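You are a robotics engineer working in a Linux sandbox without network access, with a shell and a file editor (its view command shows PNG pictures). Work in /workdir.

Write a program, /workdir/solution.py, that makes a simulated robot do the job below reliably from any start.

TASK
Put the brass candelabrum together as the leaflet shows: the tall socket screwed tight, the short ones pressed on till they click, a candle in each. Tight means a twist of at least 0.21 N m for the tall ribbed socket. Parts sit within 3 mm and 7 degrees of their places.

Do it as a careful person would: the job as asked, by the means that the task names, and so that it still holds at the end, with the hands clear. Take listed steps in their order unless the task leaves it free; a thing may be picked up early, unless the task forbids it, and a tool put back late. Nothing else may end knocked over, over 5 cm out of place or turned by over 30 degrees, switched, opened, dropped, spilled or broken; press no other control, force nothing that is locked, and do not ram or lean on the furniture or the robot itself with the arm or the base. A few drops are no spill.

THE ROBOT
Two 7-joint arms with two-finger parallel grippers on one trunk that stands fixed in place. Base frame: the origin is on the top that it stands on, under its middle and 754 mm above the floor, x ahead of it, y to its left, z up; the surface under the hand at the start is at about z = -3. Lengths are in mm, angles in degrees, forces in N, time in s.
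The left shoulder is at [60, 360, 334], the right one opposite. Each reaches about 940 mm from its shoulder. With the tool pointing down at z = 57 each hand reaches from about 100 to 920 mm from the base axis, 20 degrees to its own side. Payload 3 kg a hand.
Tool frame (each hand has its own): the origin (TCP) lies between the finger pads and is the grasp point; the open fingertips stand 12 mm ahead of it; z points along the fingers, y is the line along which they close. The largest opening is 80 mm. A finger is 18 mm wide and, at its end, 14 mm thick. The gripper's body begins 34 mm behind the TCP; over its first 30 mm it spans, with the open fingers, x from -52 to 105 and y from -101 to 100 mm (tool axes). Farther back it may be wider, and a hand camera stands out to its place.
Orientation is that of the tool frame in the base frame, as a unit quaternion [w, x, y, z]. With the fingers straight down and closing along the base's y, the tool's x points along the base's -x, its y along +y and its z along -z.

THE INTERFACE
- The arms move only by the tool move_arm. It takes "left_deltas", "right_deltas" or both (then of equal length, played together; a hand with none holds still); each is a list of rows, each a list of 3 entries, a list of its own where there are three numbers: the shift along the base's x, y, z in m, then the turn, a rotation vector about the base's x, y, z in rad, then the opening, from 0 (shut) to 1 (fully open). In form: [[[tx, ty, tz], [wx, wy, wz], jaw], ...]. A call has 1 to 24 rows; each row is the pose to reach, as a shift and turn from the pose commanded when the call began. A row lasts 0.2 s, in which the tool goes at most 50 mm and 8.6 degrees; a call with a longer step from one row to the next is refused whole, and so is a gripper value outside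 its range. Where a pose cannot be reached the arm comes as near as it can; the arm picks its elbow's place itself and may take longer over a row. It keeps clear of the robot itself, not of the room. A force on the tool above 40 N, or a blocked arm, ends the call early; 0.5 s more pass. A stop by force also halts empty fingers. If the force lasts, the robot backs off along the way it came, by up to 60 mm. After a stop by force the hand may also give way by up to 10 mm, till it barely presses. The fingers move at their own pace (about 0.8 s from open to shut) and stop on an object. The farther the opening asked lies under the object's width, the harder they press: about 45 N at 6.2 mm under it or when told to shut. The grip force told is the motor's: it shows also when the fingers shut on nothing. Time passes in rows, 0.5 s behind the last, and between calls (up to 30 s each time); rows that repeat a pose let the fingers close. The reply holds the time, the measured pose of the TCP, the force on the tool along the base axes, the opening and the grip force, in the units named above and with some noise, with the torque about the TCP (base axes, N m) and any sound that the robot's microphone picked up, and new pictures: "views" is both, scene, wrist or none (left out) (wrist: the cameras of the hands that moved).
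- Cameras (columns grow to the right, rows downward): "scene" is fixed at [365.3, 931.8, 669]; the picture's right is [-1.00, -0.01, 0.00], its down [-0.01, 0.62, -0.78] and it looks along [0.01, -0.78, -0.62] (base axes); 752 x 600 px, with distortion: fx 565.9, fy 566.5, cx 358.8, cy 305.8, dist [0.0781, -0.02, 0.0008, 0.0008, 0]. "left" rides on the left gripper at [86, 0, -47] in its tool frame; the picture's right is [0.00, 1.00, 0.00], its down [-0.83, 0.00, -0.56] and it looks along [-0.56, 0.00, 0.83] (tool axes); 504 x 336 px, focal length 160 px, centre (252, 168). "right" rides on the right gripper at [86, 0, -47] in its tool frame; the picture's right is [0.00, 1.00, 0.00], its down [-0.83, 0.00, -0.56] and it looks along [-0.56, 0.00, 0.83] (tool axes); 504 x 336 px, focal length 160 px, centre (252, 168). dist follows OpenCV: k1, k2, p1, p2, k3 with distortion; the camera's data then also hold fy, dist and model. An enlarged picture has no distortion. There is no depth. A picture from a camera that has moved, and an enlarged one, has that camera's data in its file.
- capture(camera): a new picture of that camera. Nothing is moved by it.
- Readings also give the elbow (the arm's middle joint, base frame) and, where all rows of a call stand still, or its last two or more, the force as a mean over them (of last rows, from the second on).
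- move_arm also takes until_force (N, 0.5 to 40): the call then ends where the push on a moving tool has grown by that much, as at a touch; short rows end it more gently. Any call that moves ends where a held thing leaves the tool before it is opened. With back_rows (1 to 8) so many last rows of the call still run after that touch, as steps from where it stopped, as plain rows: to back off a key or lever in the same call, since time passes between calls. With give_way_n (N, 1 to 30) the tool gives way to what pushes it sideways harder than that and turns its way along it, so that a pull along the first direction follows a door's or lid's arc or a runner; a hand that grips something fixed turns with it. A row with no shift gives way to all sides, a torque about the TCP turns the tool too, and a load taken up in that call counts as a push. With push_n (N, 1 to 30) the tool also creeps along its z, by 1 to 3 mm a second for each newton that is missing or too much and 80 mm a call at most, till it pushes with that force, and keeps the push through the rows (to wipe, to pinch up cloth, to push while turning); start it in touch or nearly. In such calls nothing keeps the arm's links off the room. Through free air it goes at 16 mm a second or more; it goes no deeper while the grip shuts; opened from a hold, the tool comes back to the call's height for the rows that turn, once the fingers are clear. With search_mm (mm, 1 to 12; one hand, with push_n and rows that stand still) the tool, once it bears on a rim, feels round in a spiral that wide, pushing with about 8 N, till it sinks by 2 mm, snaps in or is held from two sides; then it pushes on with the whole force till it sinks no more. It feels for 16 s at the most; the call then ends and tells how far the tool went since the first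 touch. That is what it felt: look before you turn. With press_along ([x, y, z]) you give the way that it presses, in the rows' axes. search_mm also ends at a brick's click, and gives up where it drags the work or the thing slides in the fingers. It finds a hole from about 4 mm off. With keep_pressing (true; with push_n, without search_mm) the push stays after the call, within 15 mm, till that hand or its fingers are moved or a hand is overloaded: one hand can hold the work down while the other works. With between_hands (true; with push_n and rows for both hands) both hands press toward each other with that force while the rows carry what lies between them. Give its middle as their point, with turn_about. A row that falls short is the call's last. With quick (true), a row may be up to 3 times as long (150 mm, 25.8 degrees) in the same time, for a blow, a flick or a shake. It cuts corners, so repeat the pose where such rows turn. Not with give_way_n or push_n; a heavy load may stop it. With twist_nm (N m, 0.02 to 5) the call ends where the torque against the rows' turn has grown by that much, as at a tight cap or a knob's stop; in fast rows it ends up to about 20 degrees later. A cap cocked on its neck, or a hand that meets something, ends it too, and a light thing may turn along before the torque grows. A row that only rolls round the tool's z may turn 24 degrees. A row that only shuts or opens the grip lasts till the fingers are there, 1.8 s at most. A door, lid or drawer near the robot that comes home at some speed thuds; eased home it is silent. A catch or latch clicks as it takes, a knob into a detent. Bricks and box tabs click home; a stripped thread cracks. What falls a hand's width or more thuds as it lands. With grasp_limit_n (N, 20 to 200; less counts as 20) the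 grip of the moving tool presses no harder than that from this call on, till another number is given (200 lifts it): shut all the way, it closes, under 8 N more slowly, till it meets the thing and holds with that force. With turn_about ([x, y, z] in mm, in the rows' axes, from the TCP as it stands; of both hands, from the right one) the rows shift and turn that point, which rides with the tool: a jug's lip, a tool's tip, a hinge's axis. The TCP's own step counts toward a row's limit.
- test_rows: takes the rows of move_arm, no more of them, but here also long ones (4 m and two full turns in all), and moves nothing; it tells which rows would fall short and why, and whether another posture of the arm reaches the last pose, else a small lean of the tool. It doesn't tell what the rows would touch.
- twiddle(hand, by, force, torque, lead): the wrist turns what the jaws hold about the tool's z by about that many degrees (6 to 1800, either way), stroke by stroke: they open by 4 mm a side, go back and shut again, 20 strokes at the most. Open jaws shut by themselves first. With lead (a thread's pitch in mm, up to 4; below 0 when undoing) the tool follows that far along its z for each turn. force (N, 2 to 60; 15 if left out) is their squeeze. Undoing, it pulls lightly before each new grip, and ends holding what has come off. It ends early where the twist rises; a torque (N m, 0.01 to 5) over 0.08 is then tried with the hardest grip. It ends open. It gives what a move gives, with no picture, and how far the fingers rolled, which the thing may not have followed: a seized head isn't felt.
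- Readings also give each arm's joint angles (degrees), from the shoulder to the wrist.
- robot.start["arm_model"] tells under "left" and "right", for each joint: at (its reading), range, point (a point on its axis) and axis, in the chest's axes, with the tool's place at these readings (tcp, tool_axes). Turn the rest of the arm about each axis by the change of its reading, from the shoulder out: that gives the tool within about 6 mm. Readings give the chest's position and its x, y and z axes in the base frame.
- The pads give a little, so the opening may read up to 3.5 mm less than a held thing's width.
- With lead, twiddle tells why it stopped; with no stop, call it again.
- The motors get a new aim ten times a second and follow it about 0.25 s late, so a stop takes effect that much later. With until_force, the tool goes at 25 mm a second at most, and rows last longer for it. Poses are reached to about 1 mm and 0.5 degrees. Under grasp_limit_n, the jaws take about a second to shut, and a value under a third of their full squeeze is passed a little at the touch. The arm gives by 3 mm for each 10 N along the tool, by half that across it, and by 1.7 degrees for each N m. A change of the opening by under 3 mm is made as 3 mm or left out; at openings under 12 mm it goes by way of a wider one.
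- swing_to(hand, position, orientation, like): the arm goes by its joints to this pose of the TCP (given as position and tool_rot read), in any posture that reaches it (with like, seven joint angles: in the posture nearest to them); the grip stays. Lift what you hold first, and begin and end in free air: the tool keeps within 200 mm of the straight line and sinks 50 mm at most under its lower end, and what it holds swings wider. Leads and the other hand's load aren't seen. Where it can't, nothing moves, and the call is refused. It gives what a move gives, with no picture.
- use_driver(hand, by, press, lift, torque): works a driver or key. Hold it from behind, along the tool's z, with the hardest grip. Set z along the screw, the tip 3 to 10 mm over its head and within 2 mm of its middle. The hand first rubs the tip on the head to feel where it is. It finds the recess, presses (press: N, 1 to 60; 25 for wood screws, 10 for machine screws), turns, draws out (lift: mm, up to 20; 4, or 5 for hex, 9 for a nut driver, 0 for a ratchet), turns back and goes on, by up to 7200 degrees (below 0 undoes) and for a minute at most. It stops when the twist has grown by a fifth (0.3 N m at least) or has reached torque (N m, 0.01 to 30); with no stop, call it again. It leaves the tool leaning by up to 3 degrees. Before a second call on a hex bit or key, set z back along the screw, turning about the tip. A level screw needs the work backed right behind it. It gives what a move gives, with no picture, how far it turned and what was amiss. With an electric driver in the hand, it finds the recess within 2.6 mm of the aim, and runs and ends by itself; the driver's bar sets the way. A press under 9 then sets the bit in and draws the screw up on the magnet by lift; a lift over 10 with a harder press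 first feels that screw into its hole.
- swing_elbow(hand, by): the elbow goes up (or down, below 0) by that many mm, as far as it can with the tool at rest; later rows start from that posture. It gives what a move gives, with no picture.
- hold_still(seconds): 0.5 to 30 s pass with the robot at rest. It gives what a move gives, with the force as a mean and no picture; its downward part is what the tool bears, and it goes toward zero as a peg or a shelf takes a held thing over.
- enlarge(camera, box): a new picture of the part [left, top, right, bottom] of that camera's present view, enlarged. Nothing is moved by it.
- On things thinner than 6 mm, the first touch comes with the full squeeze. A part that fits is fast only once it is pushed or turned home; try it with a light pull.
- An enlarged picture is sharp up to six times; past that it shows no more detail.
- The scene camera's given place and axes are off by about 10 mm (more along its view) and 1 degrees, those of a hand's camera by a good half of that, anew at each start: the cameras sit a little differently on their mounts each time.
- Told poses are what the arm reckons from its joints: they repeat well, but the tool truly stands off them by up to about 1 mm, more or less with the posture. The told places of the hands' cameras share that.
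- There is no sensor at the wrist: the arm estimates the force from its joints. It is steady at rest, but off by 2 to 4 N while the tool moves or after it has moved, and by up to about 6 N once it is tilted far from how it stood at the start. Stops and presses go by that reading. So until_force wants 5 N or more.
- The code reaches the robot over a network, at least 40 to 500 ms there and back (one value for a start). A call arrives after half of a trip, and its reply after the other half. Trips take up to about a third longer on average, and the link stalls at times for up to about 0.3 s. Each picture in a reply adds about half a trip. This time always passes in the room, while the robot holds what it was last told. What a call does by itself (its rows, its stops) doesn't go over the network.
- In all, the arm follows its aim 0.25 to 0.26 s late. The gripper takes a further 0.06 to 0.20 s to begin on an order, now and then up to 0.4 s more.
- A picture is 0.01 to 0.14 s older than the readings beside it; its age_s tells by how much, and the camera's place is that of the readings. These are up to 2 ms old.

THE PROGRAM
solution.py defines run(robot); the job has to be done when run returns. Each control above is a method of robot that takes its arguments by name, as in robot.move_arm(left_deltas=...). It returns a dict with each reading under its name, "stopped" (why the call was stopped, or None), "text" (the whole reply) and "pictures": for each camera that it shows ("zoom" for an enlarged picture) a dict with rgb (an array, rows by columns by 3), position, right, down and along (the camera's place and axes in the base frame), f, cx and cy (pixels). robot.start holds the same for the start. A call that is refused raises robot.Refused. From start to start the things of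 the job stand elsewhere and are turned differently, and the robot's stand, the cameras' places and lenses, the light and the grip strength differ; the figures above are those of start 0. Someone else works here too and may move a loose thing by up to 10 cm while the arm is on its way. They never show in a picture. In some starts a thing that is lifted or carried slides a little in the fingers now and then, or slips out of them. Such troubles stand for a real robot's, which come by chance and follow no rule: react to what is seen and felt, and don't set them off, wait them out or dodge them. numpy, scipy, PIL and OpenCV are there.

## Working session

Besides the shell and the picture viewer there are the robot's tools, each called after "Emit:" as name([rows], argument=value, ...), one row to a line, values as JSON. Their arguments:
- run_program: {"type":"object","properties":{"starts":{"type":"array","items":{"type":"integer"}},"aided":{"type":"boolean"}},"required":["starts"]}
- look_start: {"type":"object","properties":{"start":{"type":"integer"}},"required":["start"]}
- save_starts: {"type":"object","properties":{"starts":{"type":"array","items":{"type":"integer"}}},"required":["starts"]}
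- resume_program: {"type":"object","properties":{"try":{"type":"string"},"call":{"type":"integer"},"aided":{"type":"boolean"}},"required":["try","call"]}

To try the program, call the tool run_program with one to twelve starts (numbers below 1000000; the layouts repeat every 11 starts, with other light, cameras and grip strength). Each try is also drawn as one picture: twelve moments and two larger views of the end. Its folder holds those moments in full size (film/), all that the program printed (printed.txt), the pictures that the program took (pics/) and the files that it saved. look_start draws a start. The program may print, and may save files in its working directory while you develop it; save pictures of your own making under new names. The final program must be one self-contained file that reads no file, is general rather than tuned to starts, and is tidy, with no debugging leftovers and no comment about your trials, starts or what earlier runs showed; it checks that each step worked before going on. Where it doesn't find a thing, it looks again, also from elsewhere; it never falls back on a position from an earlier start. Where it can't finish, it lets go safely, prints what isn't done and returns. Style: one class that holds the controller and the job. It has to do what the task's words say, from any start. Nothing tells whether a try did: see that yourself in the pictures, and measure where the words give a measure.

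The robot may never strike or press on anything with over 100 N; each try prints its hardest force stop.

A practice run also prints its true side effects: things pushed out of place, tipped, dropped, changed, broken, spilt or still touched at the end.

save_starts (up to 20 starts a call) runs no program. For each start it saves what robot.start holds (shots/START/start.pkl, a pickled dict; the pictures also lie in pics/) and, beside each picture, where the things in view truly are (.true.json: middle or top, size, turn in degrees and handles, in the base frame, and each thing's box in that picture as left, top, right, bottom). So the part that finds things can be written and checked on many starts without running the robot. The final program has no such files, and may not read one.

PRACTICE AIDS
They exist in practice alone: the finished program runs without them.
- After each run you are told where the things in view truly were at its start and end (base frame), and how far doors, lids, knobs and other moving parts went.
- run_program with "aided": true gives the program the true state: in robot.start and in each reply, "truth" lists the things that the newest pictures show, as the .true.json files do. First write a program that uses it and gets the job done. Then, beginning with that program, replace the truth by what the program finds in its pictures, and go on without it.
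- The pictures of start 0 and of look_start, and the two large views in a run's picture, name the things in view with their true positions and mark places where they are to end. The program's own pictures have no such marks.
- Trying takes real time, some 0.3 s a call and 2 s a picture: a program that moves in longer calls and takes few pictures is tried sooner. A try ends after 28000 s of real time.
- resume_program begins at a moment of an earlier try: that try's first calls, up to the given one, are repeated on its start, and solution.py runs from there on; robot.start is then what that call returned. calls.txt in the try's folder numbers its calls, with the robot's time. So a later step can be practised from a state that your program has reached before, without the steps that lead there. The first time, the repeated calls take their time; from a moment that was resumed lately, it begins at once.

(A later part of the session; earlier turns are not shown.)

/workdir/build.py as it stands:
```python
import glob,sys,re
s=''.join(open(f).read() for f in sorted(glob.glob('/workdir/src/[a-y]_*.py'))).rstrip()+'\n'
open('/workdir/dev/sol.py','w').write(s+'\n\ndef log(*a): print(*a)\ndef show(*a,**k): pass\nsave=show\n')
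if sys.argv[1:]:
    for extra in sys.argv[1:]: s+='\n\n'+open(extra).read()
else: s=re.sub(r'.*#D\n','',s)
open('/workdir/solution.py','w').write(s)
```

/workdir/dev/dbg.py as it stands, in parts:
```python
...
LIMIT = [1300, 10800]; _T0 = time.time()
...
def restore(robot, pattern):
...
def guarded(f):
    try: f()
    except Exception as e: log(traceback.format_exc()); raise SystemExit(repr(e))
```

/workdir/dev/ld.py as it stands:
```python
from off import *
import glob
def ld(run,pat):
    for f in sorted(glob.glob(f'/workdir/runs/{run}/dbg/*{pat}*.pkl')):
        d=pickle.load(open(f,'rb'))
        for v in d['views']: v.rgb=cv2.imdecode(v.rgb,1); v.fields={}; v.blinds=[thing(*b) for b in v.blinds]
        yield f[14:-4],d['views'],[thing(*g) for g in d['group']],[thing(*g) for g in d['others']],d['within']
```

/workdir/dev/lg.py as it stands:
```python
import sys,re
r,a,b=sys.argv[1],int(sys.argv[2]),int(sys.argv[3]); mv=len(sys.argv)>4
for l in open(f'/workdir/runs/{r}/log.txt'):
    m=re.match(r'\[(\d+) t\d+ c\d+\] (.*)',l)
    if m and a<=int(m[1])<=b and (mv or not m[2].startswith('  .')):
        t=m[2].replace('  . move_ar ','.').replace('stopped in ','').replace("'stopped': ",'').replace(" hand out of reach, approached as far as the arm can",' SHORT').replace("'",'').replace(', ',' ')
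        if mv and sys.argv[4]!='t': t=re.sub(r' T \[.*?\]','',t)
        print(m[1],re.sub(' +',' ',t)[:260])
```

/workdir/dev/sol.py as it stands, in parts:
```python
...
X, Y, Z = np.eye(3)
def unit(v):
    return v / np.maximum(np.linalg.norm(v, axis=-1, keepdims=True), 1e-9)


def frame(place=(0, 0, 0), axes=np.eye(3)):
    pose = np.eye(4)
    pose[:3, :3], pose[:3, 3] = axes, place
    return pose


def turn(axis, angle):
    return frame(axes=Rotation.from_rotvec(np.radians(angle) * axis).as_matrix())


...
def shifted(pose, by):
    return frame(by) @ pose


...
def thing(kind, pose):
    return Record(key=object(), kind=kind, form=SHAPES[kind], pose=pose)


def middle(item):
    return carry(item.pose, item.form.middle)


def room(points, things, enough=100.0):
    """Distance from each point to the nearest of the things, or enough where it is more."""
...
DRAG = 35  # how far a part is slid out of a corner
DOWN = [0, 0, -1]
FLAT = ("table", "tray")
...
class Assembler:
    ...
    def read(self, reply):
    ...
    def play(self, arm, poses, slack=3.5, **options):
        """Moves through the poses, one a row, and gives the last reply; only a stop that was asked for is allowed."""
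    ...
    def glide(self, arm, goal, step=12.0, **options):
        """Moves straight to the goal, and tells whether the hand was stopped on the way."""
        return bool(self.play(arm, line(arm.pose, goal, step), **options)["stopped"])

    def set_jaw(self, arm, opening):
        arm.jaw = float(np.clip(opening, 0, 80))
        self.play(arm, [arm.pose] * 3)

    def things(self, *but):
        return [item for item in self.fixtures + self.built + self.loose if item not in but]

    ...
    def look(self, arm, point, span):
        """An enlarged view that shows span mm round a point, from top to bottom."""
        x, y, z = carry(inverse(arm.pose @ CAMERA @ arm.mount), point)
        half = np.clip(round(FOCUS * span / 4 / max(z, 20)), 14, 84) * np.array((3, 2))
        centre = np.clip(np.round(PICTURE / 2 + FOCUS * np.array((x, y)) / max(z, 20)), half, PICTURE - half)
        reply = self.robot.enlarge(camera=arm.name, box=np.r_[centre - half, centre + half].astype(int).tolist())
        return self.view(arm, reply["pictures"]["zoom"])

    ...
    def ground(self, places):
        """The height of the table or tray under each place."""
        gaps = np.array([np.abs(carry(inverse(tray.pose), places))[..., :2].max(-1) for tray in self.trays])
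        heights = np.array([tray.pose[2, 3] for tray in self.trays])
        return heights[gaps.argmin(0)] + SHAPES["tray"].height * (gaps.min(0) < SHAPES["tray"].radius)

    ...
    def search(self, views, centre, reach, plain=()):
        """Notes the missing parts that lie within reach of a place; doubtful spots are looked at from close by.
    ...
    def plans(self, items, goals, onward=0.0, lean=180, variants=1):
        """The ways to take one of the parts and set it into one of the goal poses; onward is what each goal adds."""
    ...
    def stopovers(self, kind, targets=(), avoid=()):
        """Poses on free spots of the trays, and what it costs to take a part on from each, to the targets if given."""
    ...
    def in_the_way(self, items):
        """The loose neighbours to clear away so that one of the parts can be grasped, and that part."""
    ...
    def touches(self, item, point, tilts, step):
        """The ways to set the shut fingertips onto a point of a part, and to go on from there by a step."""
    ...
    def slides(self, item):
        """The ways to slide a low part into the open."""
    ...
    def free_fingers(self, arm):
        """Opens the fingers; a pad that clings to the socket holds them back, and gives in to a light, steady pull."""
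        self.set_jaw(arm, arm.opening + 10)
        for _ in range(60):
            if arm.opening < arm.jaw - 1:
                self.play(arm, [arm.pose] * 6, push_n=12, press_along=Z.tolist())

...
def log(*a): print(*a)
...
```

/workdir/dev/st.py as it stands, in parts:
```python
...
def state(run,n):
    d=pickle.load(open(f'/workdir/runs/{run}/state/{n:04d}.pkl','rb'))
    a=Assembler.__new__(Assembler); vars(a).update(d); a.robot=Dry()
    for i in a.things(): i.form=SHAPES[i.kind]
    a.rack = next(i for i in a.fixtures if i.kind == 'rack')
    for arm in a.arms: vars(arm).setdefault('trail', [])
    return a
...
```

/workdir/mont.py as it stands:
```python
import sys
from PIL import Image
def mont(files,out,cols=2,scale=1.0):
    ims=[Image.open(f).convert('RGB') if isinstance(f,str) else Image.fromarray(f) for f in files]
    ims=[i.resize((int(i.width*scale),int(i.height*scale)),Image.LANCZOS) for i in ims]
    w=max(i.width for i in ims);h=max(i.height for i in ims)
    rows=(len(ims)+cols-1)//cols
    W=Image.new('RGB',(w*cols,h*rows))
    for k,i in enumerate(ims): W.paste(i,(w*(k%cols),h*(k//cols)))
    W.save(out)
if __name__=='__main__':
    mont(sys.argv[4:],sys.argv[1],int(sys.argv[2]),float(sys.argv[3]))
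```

View /workdir/v/a.png

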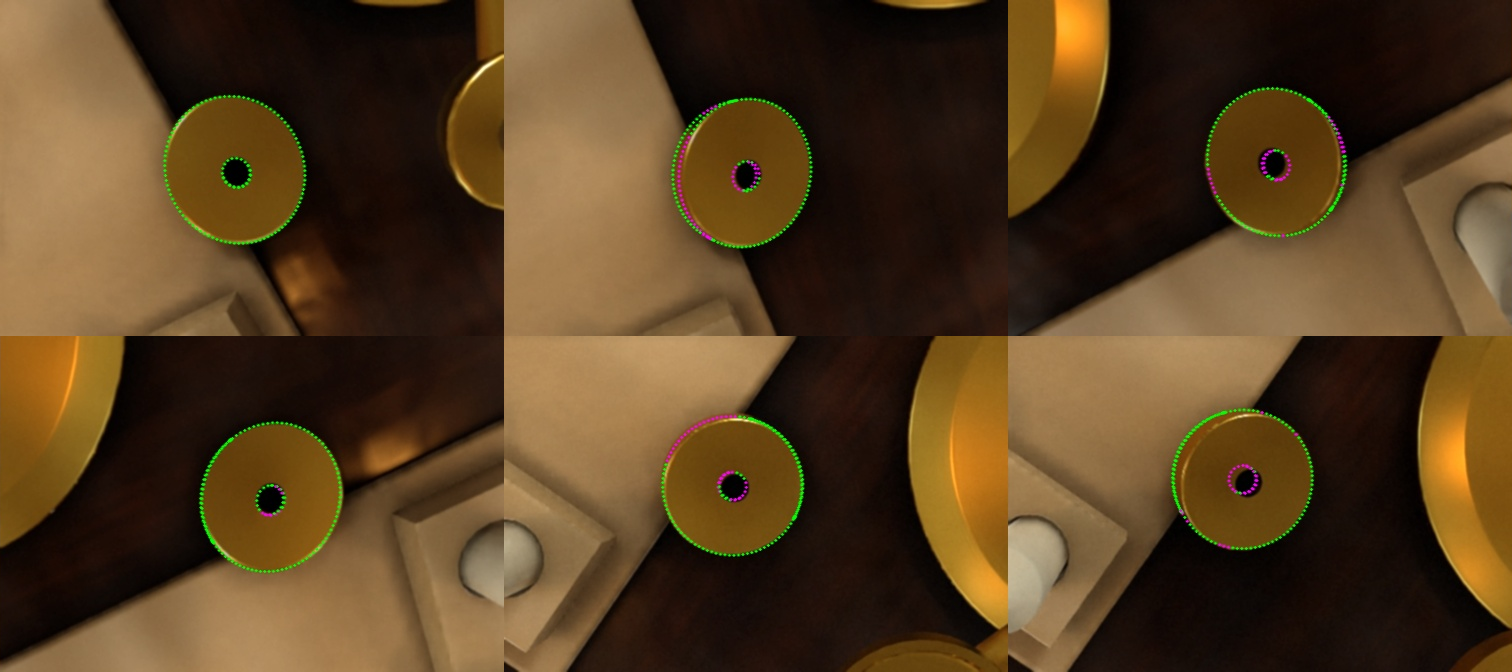

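```bash
cd /workdir/dev && sed -n 1,87p ../src/d_*.py | grep -n -A22 "BODY_BALLS =" ; cat > t7.py <<'E'
from st import *
import time
a=state('061_start68',778)
for i in a.things(): print(i.kind, middle(i).round(), i.pose[:3,2].round(2))
item=[i for i in a.loose if i.kind=='pan'][0]
steps = np.array([turn(Z, yaw)[:3, 0] for yaw in range(0, 360, 15)])
fronts = middle(item) + 22 * steps
free = room(fronts + DRAG * steps + 25 * Z, [each for each in a.things(item) if each.kind not in FLAT])
print(free.round()); print((a.ground(fronts + DRAG * steps) < a.ground(fronts - 3 * steps) + 2)*1)
print(len(list(a.slides(item))))
for k,step in enumerate(steps):
    axis=item.pose[:3,2]
    ahead=(22 - 9) * unit(step - axis @ step / axis[2] * Z); top=middle(item)+ahead+4.5*axis*np.sign(axis[2])
    P=list(a.touches(item, top + 2 * Z, range(-38, 60, 4), DRAG * step)); print(k*15,len(P),min([p.cost for p in P],default=0))
E
python3 t7.py
```

```text
7:BODY_BALLS = np.array([(0, y, -49, 19) for y in np.linspace(-88, 88, 17)]
8-                      + [(x, y, -40, 8) for x in (-10, 10) for y in (-7, 0, 7)]
9-                      + [(0, y, z, 27) for y in np.linspace(-80, 80, 7) for z in (-64, -84)]
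10-                      + [(-38, y, z, 20) for y in (-8, 8) for z in (-62, -82)]
11-                      + [(x, y, z, 15) for x, z in ((86, -57), (95, -70)) for y in (-9, 9)]
12-                      + [(72, 0, -84, 16), (50, 0, -96, 16)]
13-                      + [(x, y, -126, 24) for x in (-14, 14) for y in (-70, 70)]
14-                      + [(0, 0, z, 56) for z in (-135, -170, -205, -245)])
15-
16-
17-def hand_balls(opening):
18-    finger = FINGER_BALLS + (0, opening / 2, 0, 0)
19-    return np.vstack([finger, finger * (1, -1, 1, 1), BODY_BALLS])
20-
21-
22-def load_balls(kind, grip):
23-    """Balls round a held part, in the tool's frame."""
24-    form = SHAPES[kind]
25-    radius = form.half.min()
26-    centres = lattice(form.half - radius, max(form.half.max() - radius, 1) / np.ceil(form.half.max() / radius))
27-    if kind == "pan":
28-        centres = centres[np.linalg.norm(centres, axis=1) < form.radius - 3]
29-    return np.c_[carry(grip, centres + form.middle), np.full(len(centres), 1.3 * radius)]
post [-74.   0. 462.] [0. 0. 1.]
arm base [ 22. 360. 167.] [0. 0. 1.]
arm guard [ 60. 360. 167.] [0. 0. 1.]
arm base [  22. -360.  167.] [0. 0. 1.]
arm guard [  60. -360.  167.] [0. 0. 1.]
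clutter [ 398. 1015.  148.] [ 0. -0.  1.]
clutter [ 236. -836.  150.] [0. 0. 1.]
tray [342. 373.  -2.] [ 0. -0.  1.]
tray [ 292. -194.   -1.] [0. 0. 1.]
table [400.   0. -37.] [0. 0. 1.]
rack [ 391. -203.   15.] [0. 0. 1.]
leaflet room [624. -40.  95.] [-0.  0.  1.]
foot [274.  53.  81.] [0. 0. 1.]
column [274.  53.  58.] [0. 0. 1.]
arm [274.  53. 108.] [ 0. -0.  1.]
arm [274.  53. 124.] [0. 0. 1.]
ball [274.  53. 140.] [0. 0. 1.]
pan [274.  53. 160.] [0. 0. 1.]
tall socket [274.  53. 186.] [0. 0. 1.]
pan [182.  92. 114.] [ 0. -0.  1.]
pan [366.  13. 114.] [ 0. -0.  1.]
pan [237. -40. 130.] [0. 0. 1.]
candle [401. -99.  53.] [0. 0. 1.]
candle [ 397. -150.   54.] [0. 0. 1.]
candle [ 391. -202.   54.] [0. 0. 1.]
candle [ 387. -254.   54.] [0. 0. 1.]
candle [ 382. -306.   52.] [0. 0. 1.]
short socket [ 201. -213.   19.] [-0.97 -0.25  0.  ]
short socket [ 250. -205.   19.] [ 0.03 -1.    0.  ]
short socket [ 284. -146.   18.] [-0.67 -0.75  0.  ]
short socket [ 311. -248.   19.] [ 0.31  0.95 -0.  ]Traceback (most recent call last):
  File "/workdir/dev/t7.py", line 5, in <module>
    item=[i for i in a.loose if i.kind=='pan'][0]
         ~~~~~~~~~~~~~~~~~~~~~~~~~~~~~~~~~~~~~^^^
IndexError: list index out of range
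```

```bash
cd /workdir/dev && sed -n 1,7p ../src/d_*.py && cat > t7.py <<'E'
from st import *
import time
a=state('061_start68',778)
item=thing('pan',frame((350,-53,4))@turn(X,180-16)@frame(-4.5*Z)); print(item.pose[:3,2]); a.loose.append(item)
steps = np.array([turn(Z, yaw)[:3, 0] for yaw in range(0, 360, 15)])
fronts = middle(item) + 22 * steps
free = room(fronts + DRAG * steps + 25 * Z, [each for each in a.things(item) if each.kind not in FLAT])
print(free.round()); print((a.ground(fronts + DRAG * steps) < a.ground(fronts - 3 * steps) + 2)*1)
print(len(list(a.slides(item))))
for k,step in enumerate(steps[::2]):
    axis=item.pose[:3,2]
    ahead=(22 - 9) * unit(step - axis @ step / axis[2] * Z); top=middle(item)+ahead+4.5*axis*np.sign(axis[2])
    P=list(a.touches(item, top + 2 * Z, range(-38, 60, 4), DRAG * step)); print(k*30,len(P),min([p.cost for p in P],default=0))
for v in (1,25):
    t=time.time(); P=a.plans([item],*a.stopovers('pan'),variants=v); print(v,[round(p.cost) for p in P],time.time()-t)
print(a.in_the_way([item]))
E
python3 t7.py
```

```text
# -------------------------------------------------------------------------------------- arms
# For keeping clear of things, a hand and an arm are balls (x, y, z, radius), their margin included.

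FINGER_BALLS = np.array([(x, y, z, 4) for x in (-5.5, 0, 5.5) for y, z in
                         ((4, 8), (10.5, 8), (4, 3), (10.5, 3), (4, -2), (11, -3), (14.5, -9), (18.5, -15), (22, -21))]
                        + [(x, 19, -29, 9) for x in (-3, 3)])
BODY_BALLS = np.array([(0, y, -49, 19) for y in np.linspace(-88, 88, 17)]
[ 0.   -0.28 -0.96]
[20. 35. 48. 59. 51. 39. 30. 26. 24. 24. 26. 32. 42. 54. 44. 37. 37. 42. 29. 15.  3.  2.  2.  6.]
[1 1 1 1 1 1 1 1 1 1 1 1 1 0 0 1 1 1 1 1 1 1 0 1]
0
0 0 0
30 0 0
60 0 0
90 0 0
120 0 0
150 0 0
180 0 0
210 0 0
240 0 0
270 0 0
300 0 0
330 0 0
1 [] 13.440937757492065
25 [] 15.58413028717041
([], None)
```

```bash
cd /workdir && python3 - <<'E'
import glob,re
n=0
for f in sorted(glob.glob('runs/0[3-6]*/log.txt')):
    L=open(f).read().split('\n')
    for i,l in enumerate(L):
        if 'thud' in l:
            near=any('slipped' in x or 'left the tool' in x for x in L[max(0,i-6):i+4])
            print(f[5:-8],l[:8],near)
        if 'slipped' in l:
            prev=[x for x in L[:i] if '  . move' in x][-1]
            n+=1
            print('     slip',f[5:-8],l.split(']')[0],l.split('the ')[1][:13],re.search(r'\[[-\d., ]+\] F',prev)[0])
E
```

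```text
030_start28 [773 t12 False
034_start24 [275 t43 False
039_start44 [678 t11 True
     slip 039_start44 [678 t1116 c189 short socket  [423.8, 268.1, 307.1] F
     slip 039_start48 [401 t640 c104 pan slipped o [207.3, 187.3, 182.2] F
039_start48 [482 t72 True
     slip 039_start48 [482 t729 c109 pan slipped o [171.3, 158.2, 149.0] F
     slip 039_start49 [231 t399 c110 arm slipped o [491.4, 275.8, 132.0] F
     slip 039_start51 [443 t808 c114 pan slipped o [171.7, 295.5, 30.4] F
     slip 039_start54 [321 t420 c203 column slippe [284.2, 142.2, 215.1] F
039_start54 [856 t13 True
     slip 039_start54 [856 t1330 c279 pan slipped o [335.8, 270.6, 220.6] F
     slip 039_start54 [1169 t1747 c315 short socket  [231.4, -225.4, 192.5] F
     slip 052_start48 [350 t525 c138 pan slipped o [268.1, 179.5, 172.8] F
     slip 052_start48 [671 t1012 c156 pan slipped o [147.9, -223.5, 97.7] F
055_start47 [95 t128 False
055_start54 [155 t21 False
059_start48 [350 t50 True
     slip 059_start48 [350 t504 c137 pan slipped o [256.8, 149.7, 218.0] F
     slip 059_start48 [824 t1238 c185 short socket  [293.5, -213.2, 103.4] F
     slip 059_start58 [509 t964 c129 pan slipped o [209.8, 406.0, 41.5] F
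059_start59 [535 t88 True
     slip 059_start59 [535 t884 c152 pan slipped o [334.0, 211.1, 119.1] F
     slip 059_start59 [1197 t1657 c204 candle slippe [433.6, -164.2, 127.2] F
059_start63 [368 t61 True
     slip 059_start63 [368 t611 c139 tall socket s [306.3, -25.9, 228.9] F
     slip 061_start59 [87 t123 c76 column slippe [218.4, 454.9, 86.3] F
061_start59 [961 t14 True
     slip 061_start59 [961 t1449 c328 short socket  [313.6, 401.8, 268.0] F
061_start59 [1042 t1 True
     slip 061_start59 [1042 t1543 c334 short socket  [238.6, 286.2, 377.9] F
     slip 061_start67 [1111 t1757 c338 short socket  [493.8, 523.5, 79.8] F
061_start67 [1112 t1 True
     slip 061_start68 [291 t418 c136 ball slipped  [283.3, 545.1, 110.2] F
061_start68 [544 t92 True
     slip 061_start68 [544 t927 c166 pan slipped o [364.6, 12.7, 151.7] F
     slip 061_start68 [647 t1034 c174 pan slipped o [236.6, 300.1, 110.4] F
061_start72 [959 t14 False
061_start73 [240 t37 True
     slip 061_start73 [240 t371 c131 ball slipped  [305.4, 226.9, 215.0] F
     slip 061_start73 [364 t506 c142 pan slipped o [197.3, -77.0, 138.1] F
     slip 061_start75 [183 t270 c151 column slippe [314.6, 515.9, 99.3] F
061_start75 [394 t62 True
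     slip 061_start75 [394 t623 c200 pan slipped o [339.0, 304.8, 152.5] F
061_start75 [735 t12 True
     slip 061_start75 [735 t1256 c229 pan slipped o [298.1, 409.8, 188.2] F
     slip 061_start75 [1529 t2520 c360 candle slippe [371.8, -200.2, 125.1] F
```

```bash
cd /workdir && sed -n 700,708p runs/061_start72/calls.txt; cat > dev/t_x.py <<'E'
def run(robot):
    LIMIT[:] = time.process_time() + 100, time.time() - _T0 + 600
    a = restore(robot, '061_start72/state/0708')
    def go():
        arm = a.arms[1]; arm.jaw = 38.2; arm.held = None
        home = arm.pose.copy()
        def held(tag):
            a.glide(arm, shifted(home, 31 * Z), 8)
            v = a.look(arm, arm.pose[:3, 3] - 8 * Z, 70); cv2.imwrite('x_%s.png' % tag, v.rgb[..., ::-1])
            a.set_jaw(arm, 20); r = arm.opening > 25; print(tag, 'held' if r else 'FREE')
            if r: a.glide(arm, shifted(home, 12 * Z), 5); a.glide(arm, shifted(home, 2 * Z), 2, until_force=7)
            return r
        if not held('plain'): return
        a.set_jaw(arm, 38.2)
        if not held('again'): return
        a.set_jaw(arm, 33)
        for s in (3, -3, 0): a.glide(arm, home @ frame(s * X), 1, until_force=12)
        a.set_jaw(arm, 38.2)
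        if not held('aside'): return
        a.set_jaw(arm, 34)
        for s in (20, -20, 0): a.glide(arm, home @ turn(Z, s), 1)
        a.set_jaw(arm, 38.2)
        if not held('roll'): return
        a.set_jaw(arm, 34)
        for k in range(6): a.play(arm, [arm.pose] * 12, push_n=12, press_along=DOWN)
        a.set_jaw(arm, 38.2)
        if not held('push'): return
    guarded(go)
E
python3 build.py dev/dbg.py dev/t_x.py
```

```text
700 1178.5 s enlarge
701 1180.1 s move_arm
702 1181.7 s move_arm
703 1183.8 s move_arm
704 1185.2 s move_arm
705 1186.7 s move_arm
706 1187.1 s test_rows
707 1188.3 s move_arm
708 1188.3 s enlarge
```

Emit:
resume_program(try="061_start72", call=704, aided=true)

```text
start 72: the program ran to its end; ended at 1255 s after 44 calls; force stops 0; side effects: branch cup4 is still touched; picture: runs/062_start72/film.png
truly, at the start (base frame, mm): candelabrum foot middle [230.0, 119.0, 82.0], turned -118.0 degrees; tall column middle [125.0, 484.0, 29.0], turned 107.0 degrees; brass ball middle [261.0, 482.0, 19.0], turned -38.0 degrees; curved arm middle [397.0, 391.0, 19.0], turned -89.0 degrees; curved arm middle [335.0, 391.0, 19.0], turned -89.0 degrees; drip pan middle [267.0, 415.0, 9.0], turned -89.0 degrees; short candle middle [397.0, -75.0, 54.0], turned -89.0 degrees; drip pan middle [268.0, 340.0, 9.0], turned -89.0 degrees; short candle middle [398.0, -127.0, 54.0], turned -89.0 degrees; drip pan middle [197.0, 379.0, 9.0], turned -89.0 degrees; short candle middle [398.0, -179.0, 54.0], turned -89.0 degrees; drip pan middle [174.0, 292.0, 9.0], turned -154.0 degrees; short candle middle [399.0, -231.0, 54.0], turned -89.0 degrees; drip pan middle [207.0, -91.0, 9.0], turned -89.0 degrees; short candle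 middle [400.0, -283.0, 54.0], turned -89.0 degrees; tall ribbed socket middle [268.0, -110.0, 21.0], turned 121.0 degrees
truly, at the end (base frame, mm): candelabrum foot middle [229.0, 119.0, 82.0], turned -117.0 degrees; tall column middle [230.0, 119.0, 59.0], turned 20.0 degrees; brass ball middle [229.0, 119.0, 141.0], turned -141.0 degrees; curved arm middle [229.0, 119.0, 125.0], turned -118.0 degrees; curved arm middle [229.0, 119.0, 109.0], turned -27.0 degrees; drip pan middle [275.0, 207.0, 131.0], turned -42.0 degrees; short candle middle [397.0, -75.0, 54.0], turned -89.0 degrees; drip pan middle [229.0, 119.0, 161.0], turned -42.0 degrees; short candle middle [398.0, -127.0, 54.0], turned -89.0 degrees; drip pan middle [183.0, 30.0, 131.0], turned 108.0 degrees; short candle middle [398.0, -179.0, 54.0], turned -89.0 degrees; drip pan middle [318.0, 74.0, 115.0], turned -1.0 degrees; short candle middle [399.0, -231.0, 54.0], turned -89.0 degrees; drip pan middle [140.0, 165.0, 115.0], turned -147.0 degrees; short candle middle [400.0, -283.0, 54.0], turned -89.0 degrees; tall ribbed socket middle [229.0, 119.0, 187.0], turned -3.0 degrees
plain held
again held
aside held
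roll held
push held
```

```bash
cd /workdir; python3 dev/lg.py 062_start72 0 2000 t | cut -c1-170; python3 -c "
import mont,numpy as np
from PIL import Image
mont.mont([np.array(Image.open('runs/062_start72/x_%s.png'%t)) for t in 'plain again aside roll push'.split()],'v/a.png',3,1)"
```

```text
0 {OPENBLAS_NUM_THREADS: 1 OMP_NUM_THREADS: 1}
0 restored /workdir/runs/061_start72/state/0708.pkl
709 .r 4 [141.7 165.3 182.3] F [0.3 0.9 -1.7] T [-0.09 -0.11 -0.05] o 38.2 0.0 [ 55 11 26 130 -7 40 -22] 
711 .r 3 [141.7 165.3 181.8] F [0.3 0.9 -0.6] T [-0.09 -0.1 -0.04] o 29.2 37.8 [ 55 11 26 130 -7 40 -22] 
712 .r 4 [143.2 166.8 162.0] F [0.6 0.7 -0.6] T [-0.06 -0.06 0.14] o 29.2 37.9 [ 55 14 26 130 -9 38 -20] 
713 .r 5 {until_force: 7} [141.4 166.1 152.9] F [-2.6 -0.9 -1.5] T [0.03 0.06 0.04] o 29.2 38.3 [ 55 15 26 131 -10 36 -20] 
714 .r 3 [143.1 166.7 152.5] F [1.9 0.5 -3.6] T [-0.04 -0.08 0.01] o 38.1 0.0 [ 55 15 25 131 -10 36 -20] 
715 .r 4 [141.6 165.6 181.4] F [1.0 0.5 -2.1] T [-0.04 0.09 0.02] o 38.2 0.1 [ 54 11 27 131 -7 40 -22] 
717 .r 3 [141.7 165.7 181.7] F [0.8 0.8 -0.9] T [-0.11 0.06 0.01] o 29.2 37.7 [ 54 11 27 130 -7 40 -22] 
718 .r 4 [142.9 167.1 161.9] F [-0.5 0.0 -0.1] T [-0.02 -0.17 0.14] o 29.2 37.6 [ 55 14 26 131 -9 37 -20] 
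719 .r 5 {until_force: 7} [141.5 166.1 152.9] F [-2.4 0.9 0.0] T [0.02 0.14 0.19] o 29.2 37.8 [ 55 15 26 131 -10 36 -20] 
720 .r 3 [142.9 166.6 152.8] F [1.1 0.3 -1.0] T [0.18 0.05 0.15] o 33.2 0.0 [ 55 15 26 131 -11 36 -19] 
721 .r 4 {until_force: 12} [142.2 165.5 151.6] F [-1.1 6.1 1.6] T [0.26 0.3 0.16] o 33.3 0.3 [ 55 15 26 131 -10 35 -20] 
722 .r 5 {until_force: 12} [142.7 167.0 151.0] F [-0.2 -2.9 5.5] T [0.04 0.03 0.03] o 33.4 0.6 [ 55 15 26 130 -11 37 -19] 
723 .r 1 {until_force: 12} [142.2 166.7 150.7] F [-0.5 -2.2 4.3] T [0.01 0.12 0.0] o 33.4 0.6 [ 55 15 26 131 -11 36 -19] 
724 .r 3 [142.5 166.5 150.5] F [1.6 0.0 -0.8] T [0.07 0.06 -0.03] o 38.1 0.1 [ 55 15 26 131 -11 36 -19] 
725 .r 4 [142.6 166.7 179.1] F [0.6 -0.6 -1.8] T [0.28 -0.04 0.0] o 38.2 0.0 [ 54 12 27 130 -8 40 -21] 
727 .r 3 [142.9 166.5 178.4] F [0.4 -0.5 0.4] T [0.26 -0.1 0.0] o 29.2 37.6 [ 54 12 27 130 -7 39 -22] 
728 .r 4 [142.6 166.5 162.4] F [0.6 0.8 0.3] T [-0.02 0.06 0.31] o 29.2 38.2 [ 55 14 26 131 -10 38 -19] 
729 .r 6 {until_force: 7} [142.3 166.2 154.2] F [0.4 0.1 0.0] T [0.09 0.03 0.28] o 29.2 37.9 [ 55 15 26 131 -10 37 -19] {row 6 (right hand): touch}
730 .r 3 [142.3 166.3 154.9] F [0.5 0.0 -1.4] T [0.14 0.07 0.27] o 34.2 0.1 [ 55 15 26 131 -10 37 -19] 
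731 .r 6 [142.6 166.6 151.1] F [-1.3 -3.4 2.5] T [-0.18 -0.11 0.13] o 34.3 0.2 [ 57 15 23 131 -9 36 0] 
732 .r 11 [142.3 166.9 150.1] F [0.8 -1.5 2.4] T [0.12 0.19 0.18] o 34.3 0.7 [ 51 16 30 131 -12 36 -38] 
733 .r 6 [142.8 166.5 150.3] F [0.4 0.2 1.9] T [0.04 0.1 0.07] o 34.3 0.0 [ 54 15 27 131 -11 36 -19] 
734 .r 3 [143.1 166.4 149.9] F [1.0 1.1 -0.8] T [0.04 0.05 0.02] o 38.3 0.1 [ 54 15 27 131 -11 36 -19] 
735 .r 4 [142.2 166.3 180.8] F [0.3 0.2 -2.3] T [0.15 0.04 0.06] o 38.3 0.0 [ 53 11 28 130 -8 40 -21] 
737 .r 3 [142.2 166.3 180.9] F [0.4 0.2 -1.3] T [0.14 0.08 0.06] o 29.2 37.8 [ 53 11 28 130 -8 40 -21] 
738 .r 4 [143.1 166.2 162.4] F [0.9 0.0 -0.2] T [0.14 0.11 0.13] o 29.2 37.4 [ 53 14 28 131 -10 37 -20] 
739 .r 6 {until_force: 7} [141.4 166.2 152.3] F [-0.9 -3.3 1.1] T [-0.05 0.2 0.23] o 29.2 37.5 [ 54 15 27 130 -11 37 -18] 
740 .r 3 [141.4 166.1 152.0] F [2.2 0.1 -0.7] T [0.09 0.14 0.22] o 34.1 0.0 [ 54 15 27 130 -11 37 -18] 
741 .r 12 {push_n: 12 press_along: [0 0 -1]} [139.2 166.0 146.7] F [-3.1 -4.8 11.1] T [-0.15 0.07 0.09] o 34.9 3.0 [ 54 16 27 131 -12 36 -18] 
742 .r 12 {push_n: 12 press_along: [0 0 -1]} [139.0 166.1 146.4] F [-3.8 -5.4 13.0] T [-0.17 0.18 0.04] o 35.0 3.8 [ 54 16 27 131 -12 36 -18] 
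743 .r 12 {push_n: 12 press_along: [0 0 -1]} [139.6 166.4 146.6] F [-3.4 -4.5 10.9] T [-0.14 0.16 0.05] o 34.9 2.7 [ 54 16 27 131 -12 36 -18] 
744 .r 12 {push_n: 12 press_along: [0 0 -1]} [139.5 166.5 146.3] F [-4.1 -5.2 12.9] T [-0.25 0.17 0.05] o 35.0 3.1 [ 54 16 27 131 -12 36 -18] 
745 .r 12 {push_n: 12 press_along: [0 0 -1]} [139.6 166.6 146.2] F [-4.4 -5.1 13.3] T [-0.2 0.16 0.0] o 35.0 3.7 [ 54 16 27 131 -12 36 -18] 
746 .r 12 {push_n: 12 press_along: [0 0 -1]} [139.0 166.5 145.4] F [-5.0 -5.2 13.5] T [-0.09 0.24 0.02] o 35.0 3.3 [ 54 16 27 131 -12 36 -18] 
747 .r 3 [140.1 166.5 145.4] F [2.2 1.8 -1.6] T [-0.01 0.02 0.18] o 37.9 0.1 [ 54 16 27 131 -12 36 -18] 
748 .r 5 [143.7 166.9 176.8] F [0.4 1.1 -2.7] T [-0.04 -0.1 0.02] o 38.2 0.1 [ 52 12 29 130 -9 39 -20] 
750 .r 3 [143.7 166.9 176.4] F [0.2 1.1 -1.6] T [-0.01 -0.08 0.01] o 29.2 37.5 [ 52 12 28 130 -9 39 -20] 
751 .r 3 [142.7 166.4 162.6] F [2.1 0.8 0.6] T [0.02 0.14 0.06] o 29.2 37.5 [ 53 14 28 131 -10 37 -19] 
752 .r 6 {until_force: 7} [142.8 166.2 155.2] F [1.2 -0.9 4.6] T [-0.16 -0.03 0.13] o 29.2 37.5 [ 53 15 28 131 -11 36 -19] 
```

View /workdir/v/a.png

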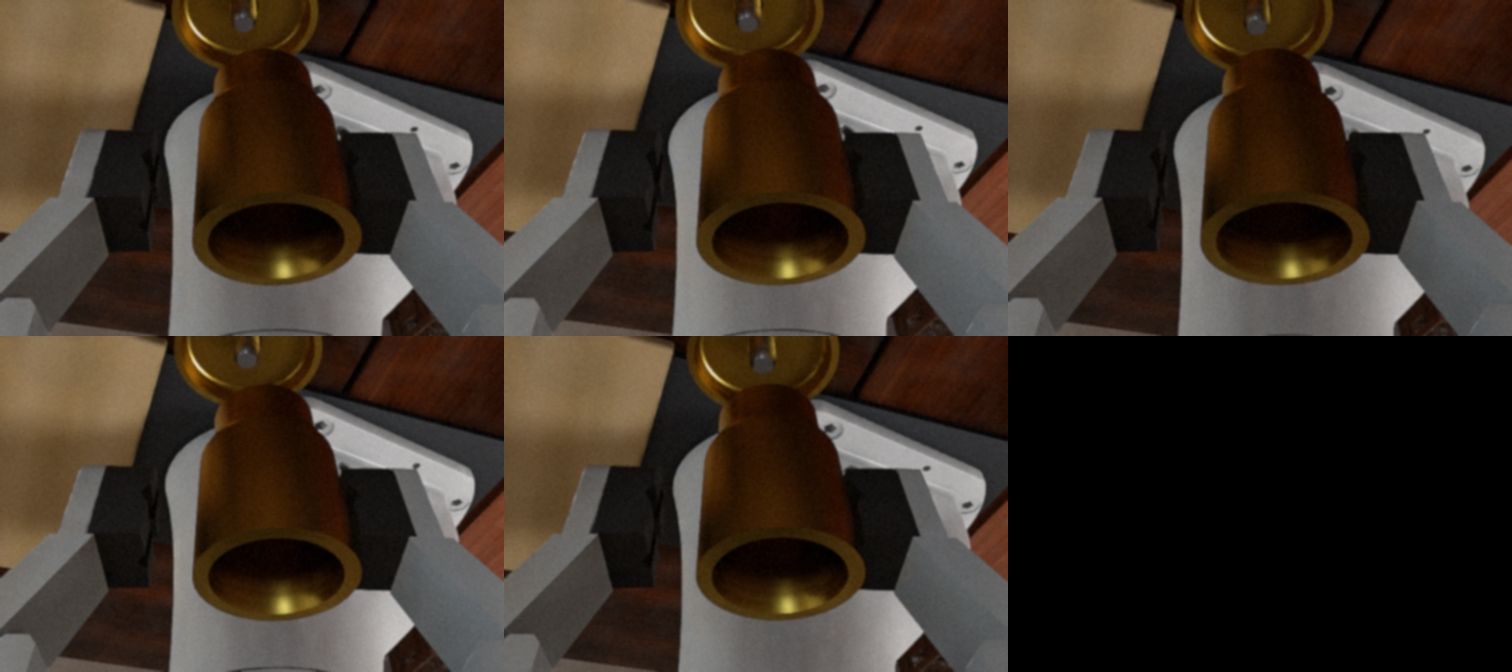

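```bash
cd /workdir && cat > dev/t_x.py <<'E'
def run(robot):
    LIMIT[:] = time.process_time() + 100, time.time() - _T0 + 900
    a = restore(robot, '061_start72/state/0708')
    def go():
        arm = a.arms[1]; arm.jaw = 38.2; arm.held = None
        home = arm.pose.copy()
        a.set_jaw(arm, 0)
        for force in (10, 14, 18, 22, 26, 30, 30, 30):
            a.play(arm, [arm.pose] * 6, push_n=force, press_along=DOWN)
            if a.seat.caught and force >= 22: break
        a.play(arm, [arm.pose] * 6, push_n=3, press_along=DOWN)
        print('caught', a.seat.caught)
        a.free_fingers(arm)
        print(arm.opening, arm.jaw, a.seat.caught)
        a.glide(arm, shifted(home, 31 * Z), 2, until_force=8)
        a.set_jaw(arm, 20); print(arm.opening)
    guarded(go)
E
python3 build.py dev/dbg.py dev/t_x.py
```

```text
(no output)
```

Emit:
resume_program(try="061_start72", call=704, aided=true)

```text
start 72: the program ran to its end; ended at 1200 s after 9 calls; force stops 0; side effects: branch cup4 is still touched; picture: runs/063_start72/film.png
truly, at the start (base frame, mm): candelabrum foot middle [230.0, 119.0, 82.0], turned -118.0 degrees; tall column middle [125.0, 484.0, 29.0], turned 107.0 degrees; brass ball middle [261.0, 482.0, 19.0], turned -38.0 degrees; curved arm middle [397.0, 391.0, 19.0], turned -89.0 degrees; curved arm middle [335.0, 391.0, 19.0], turned -89.0 degrees; drip pan middle [267.0, 415.0, 9.0], turned -89.0 degrees; short candle middle [397.0, -75.0, 54.0], turned -89.0 degrees; drip pan middle [268.0, 340.0, 9.0], turned -89.0 degrees; short candle middle [398.0, -127.0, 54.0], turned -89.0 degrees; drip pan middle [197.0, 379.0, 9.0], turned -89.0 degrees; short candle middle [398.0, -179.0, 54.0],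 turned -89.0 degrees; drip pan middle [174.0, 292.0, 9.0], turned -154.0 degrees; short candle middle [399.0, -231.0, 54.0], turned -89.0 degrees; drip pan middle [207.0, -91.0, 9.0], turned -89.0 degrees; short candle middle [400.0, -283.0, 54.0], turned -89.0 degrees; tall ribbed socket middle [268.0, -110.0, 21.0], turned 121.0 degrees
truly, at the end (base frame, mm): candelabrum foot middle [230.0, 119.0, 82.0], turned -117.0 degrees; tall column middle [230.0, 119.0, 59.0], turned 20.0 degrees; brass ball middle [230.0, 119.0, 141.0], turned -141.0 degrees; curved arm middle [229.0, 119.0, 125.0], turned -118.0 degrees; curved arm middle [230.0, 119.0, 109.0], turned -27.0 degrees; drip pan middle [276.0, 207.0, 131.0], turned -42.0 degrees; short candle middle [397.0, -75.0, 54.0], turned -89.0 degrees; drip pan middle [229.0, 119.0, 161.0], turned -42.0 degrees; short candle middle [398.0, -127.0, 54.0], turned -89.0 degrees; drip pan middle [183.0, 30.0, 131.0], turned 108.0 degrees; short candle middle [398.0, -179.0, 54.0], turned -89.0 degrees; drip pan middle [318.0, 74.0, 115.0], turned -1.0 degrees; short candle middle [399.0, -231.0, 54.0], turned -89.0 degrees; drip pan middle [141.0, 165.0, 115.0], turned -147.0 degrees; short candle middle [400.0, -283.0, 54.0], turned -89.0 degrees; tall ribbed socket middle [229.0, 119.0, 187.0], turned -4.0 degrees
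caught True
38.5 39.2 True
29.2
```

```bash
cd /workdir && python3 dev/lg.py 063_start72 0 2000 t | cut -c1-220; grep -h "push_n': 12" runs/0[3-6]*/log.txt | grep -v "0, 0, -1" | cut -c1-200 | head -30
```

```text
0 {OPENBLAS_NUM_THREADS: 1 OMP_NUM_THREADS: 1}
0 restored /workdir/runs/061_start72/state/0708.pkl
709 .r 3 [141.5 166.2 151.2] F [-1.2 3.4 -0.7] T [0.0 0.16 0.11] o 29.2 41.4 [ 56 15 25 131 -10 36 -20] 
710 .r 6 {push_n: 10 press_along: [0 0 -1]} [141.6 166.3 149.8] F [-1.7 0.7 8.9] T [-0.07 0.03 0.01] o 29.2 41.9 [ 56 15 25 131 -10 36 -20] 
711 .r 6 {push_n: 14 press_along: [0 0 -1]} [141.6 166.3 148.9] F [-2.1 -1.0 13.3] T [-0.11 0.04 0.07] o 29.2 42.6 [ 56 15 25 131 -10 36 -19] 
712 .r 6 {push_n: 18 press_along: [0 0 -1]} [141.3 166.4 144.8] F [-2.1 -2.6 15.7] T [-0.2 -0.14 0.16] o 29.2 42.2 [ 56 16 25 131 -11 36 -19] {heard: snap}
713 .r 6 {push_n: 22 press_along: [0 0 -1]} [141.3 166.6 144.8] F [-2.1 -5.1 22.9] T [-0.29 0.09 0.2] o 29.2 42.0 [ 56 16 25 131 -11 36 -19] 
714 .r 6 {push_n: 3 press_along: [0 0 -1]} [141.3 166.5 144.9] F [-1.1 2.9 3.5] T [0.0 -0.11 0.19] o 29.2 41.8 [ 56 16 25 131 -11 36 -19] 
715 .r 3 [143.4 166.9 144.5] F [5.0 2.9 -2.1] T [-0.04 -0.02 0.12] o 38.5 0.1 [ 56 16 25 131 -11 35 -19] 
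716 .r 19 {until_force: 8} [143.0 165.9 144.6] F [0.7 2.6 -1.2] T [0.05 0.02 0.21] o 39.0 0.0 [ 56 16 25 131 -11 35 -19] {row 4 (right hand): touch}
717 .r 3 [140.9 165.2 145.3] F [-4.1 0.1 2.5] T [0.21 0.11 0.17] o 29.2 38.7 [ 56 16 25 131 -10 35 -20] 
[403 t772 c1]   . move_ar r 24 {'push_n': 12, 'press_along': [0, 0, 1]} [227.5, -9.8, 211.8] F [9.1, -0.6, -11.9] T [-0.23, -0.02, -0.06] o 37.4 0.0 [ 37 -18  29 155  12  43  -5] 
[404 t777 c1]   . move_ar r 24 {'push_n': 12, 'press_along': [0, 0, 1]} [227.5, -9.8, 211.7] F [8.9, -0.8, -12.0] T [-0.26, -0.04, -0.07] o 37.4 0.1 [ 37 -18  29 155  12  43  -5] 
[405 t783 c1]   . move_ar r 24 {'push_n': 12, 'press_along': [0, 0, 1]} [227.5, -9.8, 211.7] F [8.9, -0.9, -12.0] T [-0.22, -0.02, -0.07] o 37.4 0.1 [ 37 -18  29 155  12  43  -5] 
[406 t788 c1]   . move_ar r 24 {'push_n': 12, 'press_along': [0, 0, 1]} [226.1, -7.7, 297.1] F [1.2, 1.8, -1.5] T [-0.32, 0.21, -0.07] o 38.7 0.0 [ 38 -27  26 149  13  58  -7] 
[536 t817 c145]   . move_ar r 6 {'push_n': 12, 'press_along': [0.0, 0.0, 1.0]} [239.0, 6.0, 224.5] F [-1.1, 0.1, -2.2] T [-0.15, -0.35, 0.02] o 39.9 0.0 [ 20 -20  46 152  20  45  78] 
[524 t835 c160]   . move_ar r 6 {'push_n': 12, 'press_along': [0.0, 0.0, 1.0]} [247.0, 134.1, 207.7] F [5.3, -2.1, -11.8] T [0.11, -0.22, -0.21] o 37.7 0.0 [ 35   8  35 130  -6  43   4] 
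[525 t837 c160]   . move_ar r 6 {'push_n': 12, 'press_along': [0.0, 0.0, 1.0]} [247.0, 134.1, 207.7] F [5.2, -2.2, -11.8] T [0.1, -0.21, -0.21] o 37.7 0.1 [ 35   8  35 130  -6  43   4] 
[526 t839 c160]   . move_ar r 6 {'push_n': 12, 'press_along': [0.0, 0.0, 1.0]} [246.9, 134.0, 207.7] F [5.7, -1.9, -11.7] T [0.13, -0.2, -0.23] o 37.7 0.2 [ 35   8  35 130  -6  43   4] 
[527 t841 c160]   . move_ar r 6 {'push_n': 12, 'press_along': [0.0, 0.0, 1.0]} [246.8, 133.9, 207.7] F [6.3, -0.5, -11.7] T [0.08, -0.2, -0.22] o 37.7 0.0 [ 35   8  35 130  -6  43   5] 
[528 t843 c160]   . move_ar r 6 {'push_n': 12, 'press_along': [0.0, 0.0, 1.0]} [247.1, 133.8, 207.6] F [4.8, -1.8, -12.6] T [0.17, -0.28, -0.23] o 37.7 0.1 [ 35   8  35 130  -6  43   4] 
[529 t845 c160]   . move_ar r 6 {'push_n': 12, 'press_along': [0.0, 0.0, 1.0]} [247.1, 133.8, 207.6] F [4.8, -1.9, -12.6] T [0.17, -0.27, -0.23] o 37.7 0.2 [ 35   8  35 130  -6  43   5] 
[530 t846 c160]   . move_ar r 6 {'push_n': 12, 'press_along': [0.0, 0.0, 1.0]} [247.0, 133.7, 207.6] F [4.8, -2.0, -12.4] T [0.16, -0.26, -0.22] o 37.7 0.0 [ 35   8  35 130  -7  43   5] 
[531 t848 c160]   . move_ar r 6 {'push_n': 12, 'press_along': [0.0, 0.0, 1.0]} [247.0, 133.7, 207.6] F [4.7, -2.1, -12.5] T [0.16, -0.29, -0.22] o 37.7 0.2 [ 35   8  35 130  -7  43   5] 
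[532 t850 c160]   . move_ar r 6 {'push_n': 12, 'press_along': [0.0, 0.0, 1.0]} [246.8, 133.9, 207.7] F [4.4, -4.2, -9.7] T [0.13, -0.28, -0.23] o 37.7 0.0 [ 35   8  35 130  -7  44   5] 
[533 t852 c160]   . move_ar r 6 {'push_n': 12, 'press_along': [0.0, 0.0, 1.0]} [247.0, 133.7, 207.6] F [4.8, -1.9, -10.5] T [0.07, -0.23, -0.22] o 37.7 0.0 [ 35   8  35 130  -7  44   5] 
[534 t854 c160]   . move_ar r 6 {'push_n': 12, 'press_along': [0.0, 0.0, 1.0]} [246.8, 133.7, 207.6] F [5.3, -2.7, -10.8] T [0.06, -0.19, -0.21] o 37.7 0.1 [ 35   8  35 130  -7  44   5] 
[535 t856 c160]   . move_ar r 6 {'push_n': 12, 'press_along': [0.0, 0.0, 1.0]} [246.8, 133.6, 207.6] F [4.8, -1.2, -13.4] T [0.06, -0.3, -0.2] o 37.7 0.1 [ 35   8  35 130  -7  44   5] 
[536 t857 c160]   . move_ar r 6 {'push_n': 12, 'press_along': [0.0, 0.0, 1.0]} [246.8, 133.6, 207.6] F [4.6, -1.1, -13.2] T [0.01, -0.3, -0.2] o 37.7 0.0 [ 35   8  35 130  -7  44   5] 
[537 t859 c160]   . move_ar r 6 {'push_n': 12, 'press_along': [0.0, 0.0, 1.0]} [246.7, 133.6, 207.6] F [4.9, -1.4, -11.5] T [-0.02, -0.21, -0.17] o 37.7 0.2 [ 35   8  35 130  -7  44   5] 
[538 t861 c160]   . move_ar r 6 {'push_n': 12, 'press_along': [0.0, 0.0, 1.0]} [246.8, 133.6, 207.6] F [4.3, -2.1, -10.4] T [0.02, -0.24, -0.17] o 37.7 0.0 [ 35   8  35 130  -7  44   5] 
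[539 t863 c160]   . move_ar r 6 {'push_n': 12, 'press_along': [0.0, 0.0, 1.0]} [246.7, 133.6, 207.6] F [4.8, -0.5, -13.5] T [-0.05, -0.27, -0.2] o 37.7 0.0 [ 35   8  35 130  -7  44   5] 
[540 t865 c160]   . move_ar r 6 {'push_n': 12, 'press_along': [0.0, 0.0, 1.0]} [246.7, 133.6, 207.6] F [4.9, 0.0, -13.5] T [-0.08, -0.23, -0.19] o 37.7 0.0 [ 35   8  35 130  -7  44   5] 
[541 t866 c160]   . move_ar r 6 {'push_n': 12, 'press_along': [0.0, 0.0, 1.0]} [246.7, 133.6, 207.6] F [4.7, -1.0, -11.0] T [-0.1, -0.19, -0.19] o 37.7 0.0 [ 35   8  35 130  -7  44   5] 
[542 t868 c160]   . move_ar r 6 {'push_n': 12, 'press_along': [0.0, 0.0, 1.0]} [246.7, 133.6, 207.6] F [4.7, -0.3, -13.0] T [-0.08, -0.26, -0.2] o 37.7 0.0 [ 35   8  35 130  -7  44   5] 
[543 t870 c160]   . move_ar r 6 {'push_n': 12, 'press_along': [0.0, 0.0, 1.0]} [246.7, 133.6, 207.6] F [4.3, -1.3, -10.5] T [-0.09, -0.23, -0.19] o 37.7 0.0 [ 35   8  35 130  -7  44   5] 
[544 t872 c160]   . move_ar r 6 {'push_n': 12, 'press_along': [0.0, 0.0, 1.0]} [246.7, 133.6, 207.6] F [4.5, -0.4, -12.8] T [-0.1, -0.26, -0.17] o 37.7 0.0 [ 35   8  35 130  -7  44   5] 
[545 t874 c160]   . move_ar r 6 {'push_n': 12, 'press_along': [0.0, 0.0, 1.0]} [246.6, 133.6, 207.6] F [4.3, -1.3, -10.5] T [-0.1, -0.22, -0.18] o 37.7 0.0 [ 35   8  35 130  -7  44   5] 
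[546 t876 c160]   . move_ar r 6 {'push_n': 12, 'press_along': [0.0, 0.0, 1.0]} [246.6, 133.6, 207.6] F [4.5, -0.6, -12.6] T [-0.11, -0.25, -0.19] o 37.7 0.1 [ 35   8  35 130  -7  44   5] 
[547 t877 c160]   . move_ar r 6 {'push_n': 12, 'press_along': [0.0, 0.0, 1.0]} [246.6, 133.6, 207.6] F [4.3, -1.1, -10.7] T [-0.13, -0.23, -0.18] o 37.7 0.1 [ 35   8  35 130  -7  44   5] 
[548 t879 c160]   . move_ar r 6 {'push_n': 12, 'press_along': [0.0, 0.0, 1.0]} [246.6, 133.6, 207.6] F [4.6, -0.1, -12.9] T [-0.13, -0.26, -0.19] o 37.7 0.1 [ 35   8  35 130  -7  44   5] 
```

```bash
cd /workdir && grep -c "push_n': 12, 'press_along': \[0.0, 0.0, 1.0" runs/0[3-6]*/log.txt | grep -v ":0"; python3 - <<'E'
import glob,re,collections
C=collections.Counter()
for f in sorted(glob.glob('runs/0[3-6]*/log.txt')):
    last=None
    for l in open(f):
        m=re.search(r'\] plan (.*) (left|right) .* lean (\S+) to',l)
        if m: last=(m[1],int(m[3]))
        if '] bring' in l and last: C[last]+=1; last=None
for k in sorted(set(k for k,_ in C)): print(k,{l:n for (kk,l),n in sorted(C.items()) if kk==k})
E
cat > dev/t_x.py <<'E'
def run(robot):
    LIMIT[:] = time.process_time() + 100, time.time() - _T0 + 900
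    a = restore(robot, '061_start72/state/0708')
    def go():
        arm = a.arms[1]; arm.jaw = 38.2; arm.held = None
        home = arm.pose.copy()
        a.set_jaw(arm, 0)
        for force in (10, 14, 18, 22, 26, 30, 30, 30):
            a.play(arm, [arm.pose] * 6, push_n=force, press_along=DOWN)
            if a.seat.caught and force >= 22: break
        a.play(arm, [arm.pose] * 6, push_n=3, press_along=DOWN)
        z = arm.pose[2, 3]
        a.set_jaw(arm, arm.opening + 10)
        for k in range(80):
            if arm.pose[2, 3] > z + 8: break
            a.play(arm, [arm.pose] * 6, push_n=8, press_along=Z.tolist())
        print(k, arm.opening, arm.jaw, a.seat.caught)
        a.glide(arm, shifted(home, 31 * Z), 2, until_force=8)
        a.set_jaw(arm, 20); print(arm.opening)
    guarded(go)
E
python3 build.py dev/dbg.py dev/t_x.py
```

```text
runs/059_start48/log.txt:1
runs/061_start73/log.txt:28
arm {0: 36, 15: 45}
ball {25: 7, 35: 18, 45: 7, 52: 3, 60: 3, 75: 2, 180: 3}
candle {0: 139, 15: 24, 60: 1, 105: 1}
column {35: 24, 45: 9, 52: 7, 180: 4}
pan {0: 72, 15: 69, 25: 39, 35: 29, 45: 22, 52: 7, 60: 1, 75: 1}
short socket {0: 7, 15: 4, 25: 4, 35: 29, 45: 55, 52: 21, 60: 28, 75: 11, 90: 3, 105: 14, 135: 4, 180: 76}
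tall socket {35: 14, 45: 4, 52: 2, 60: 20, 90: 4, 180: 17}
```

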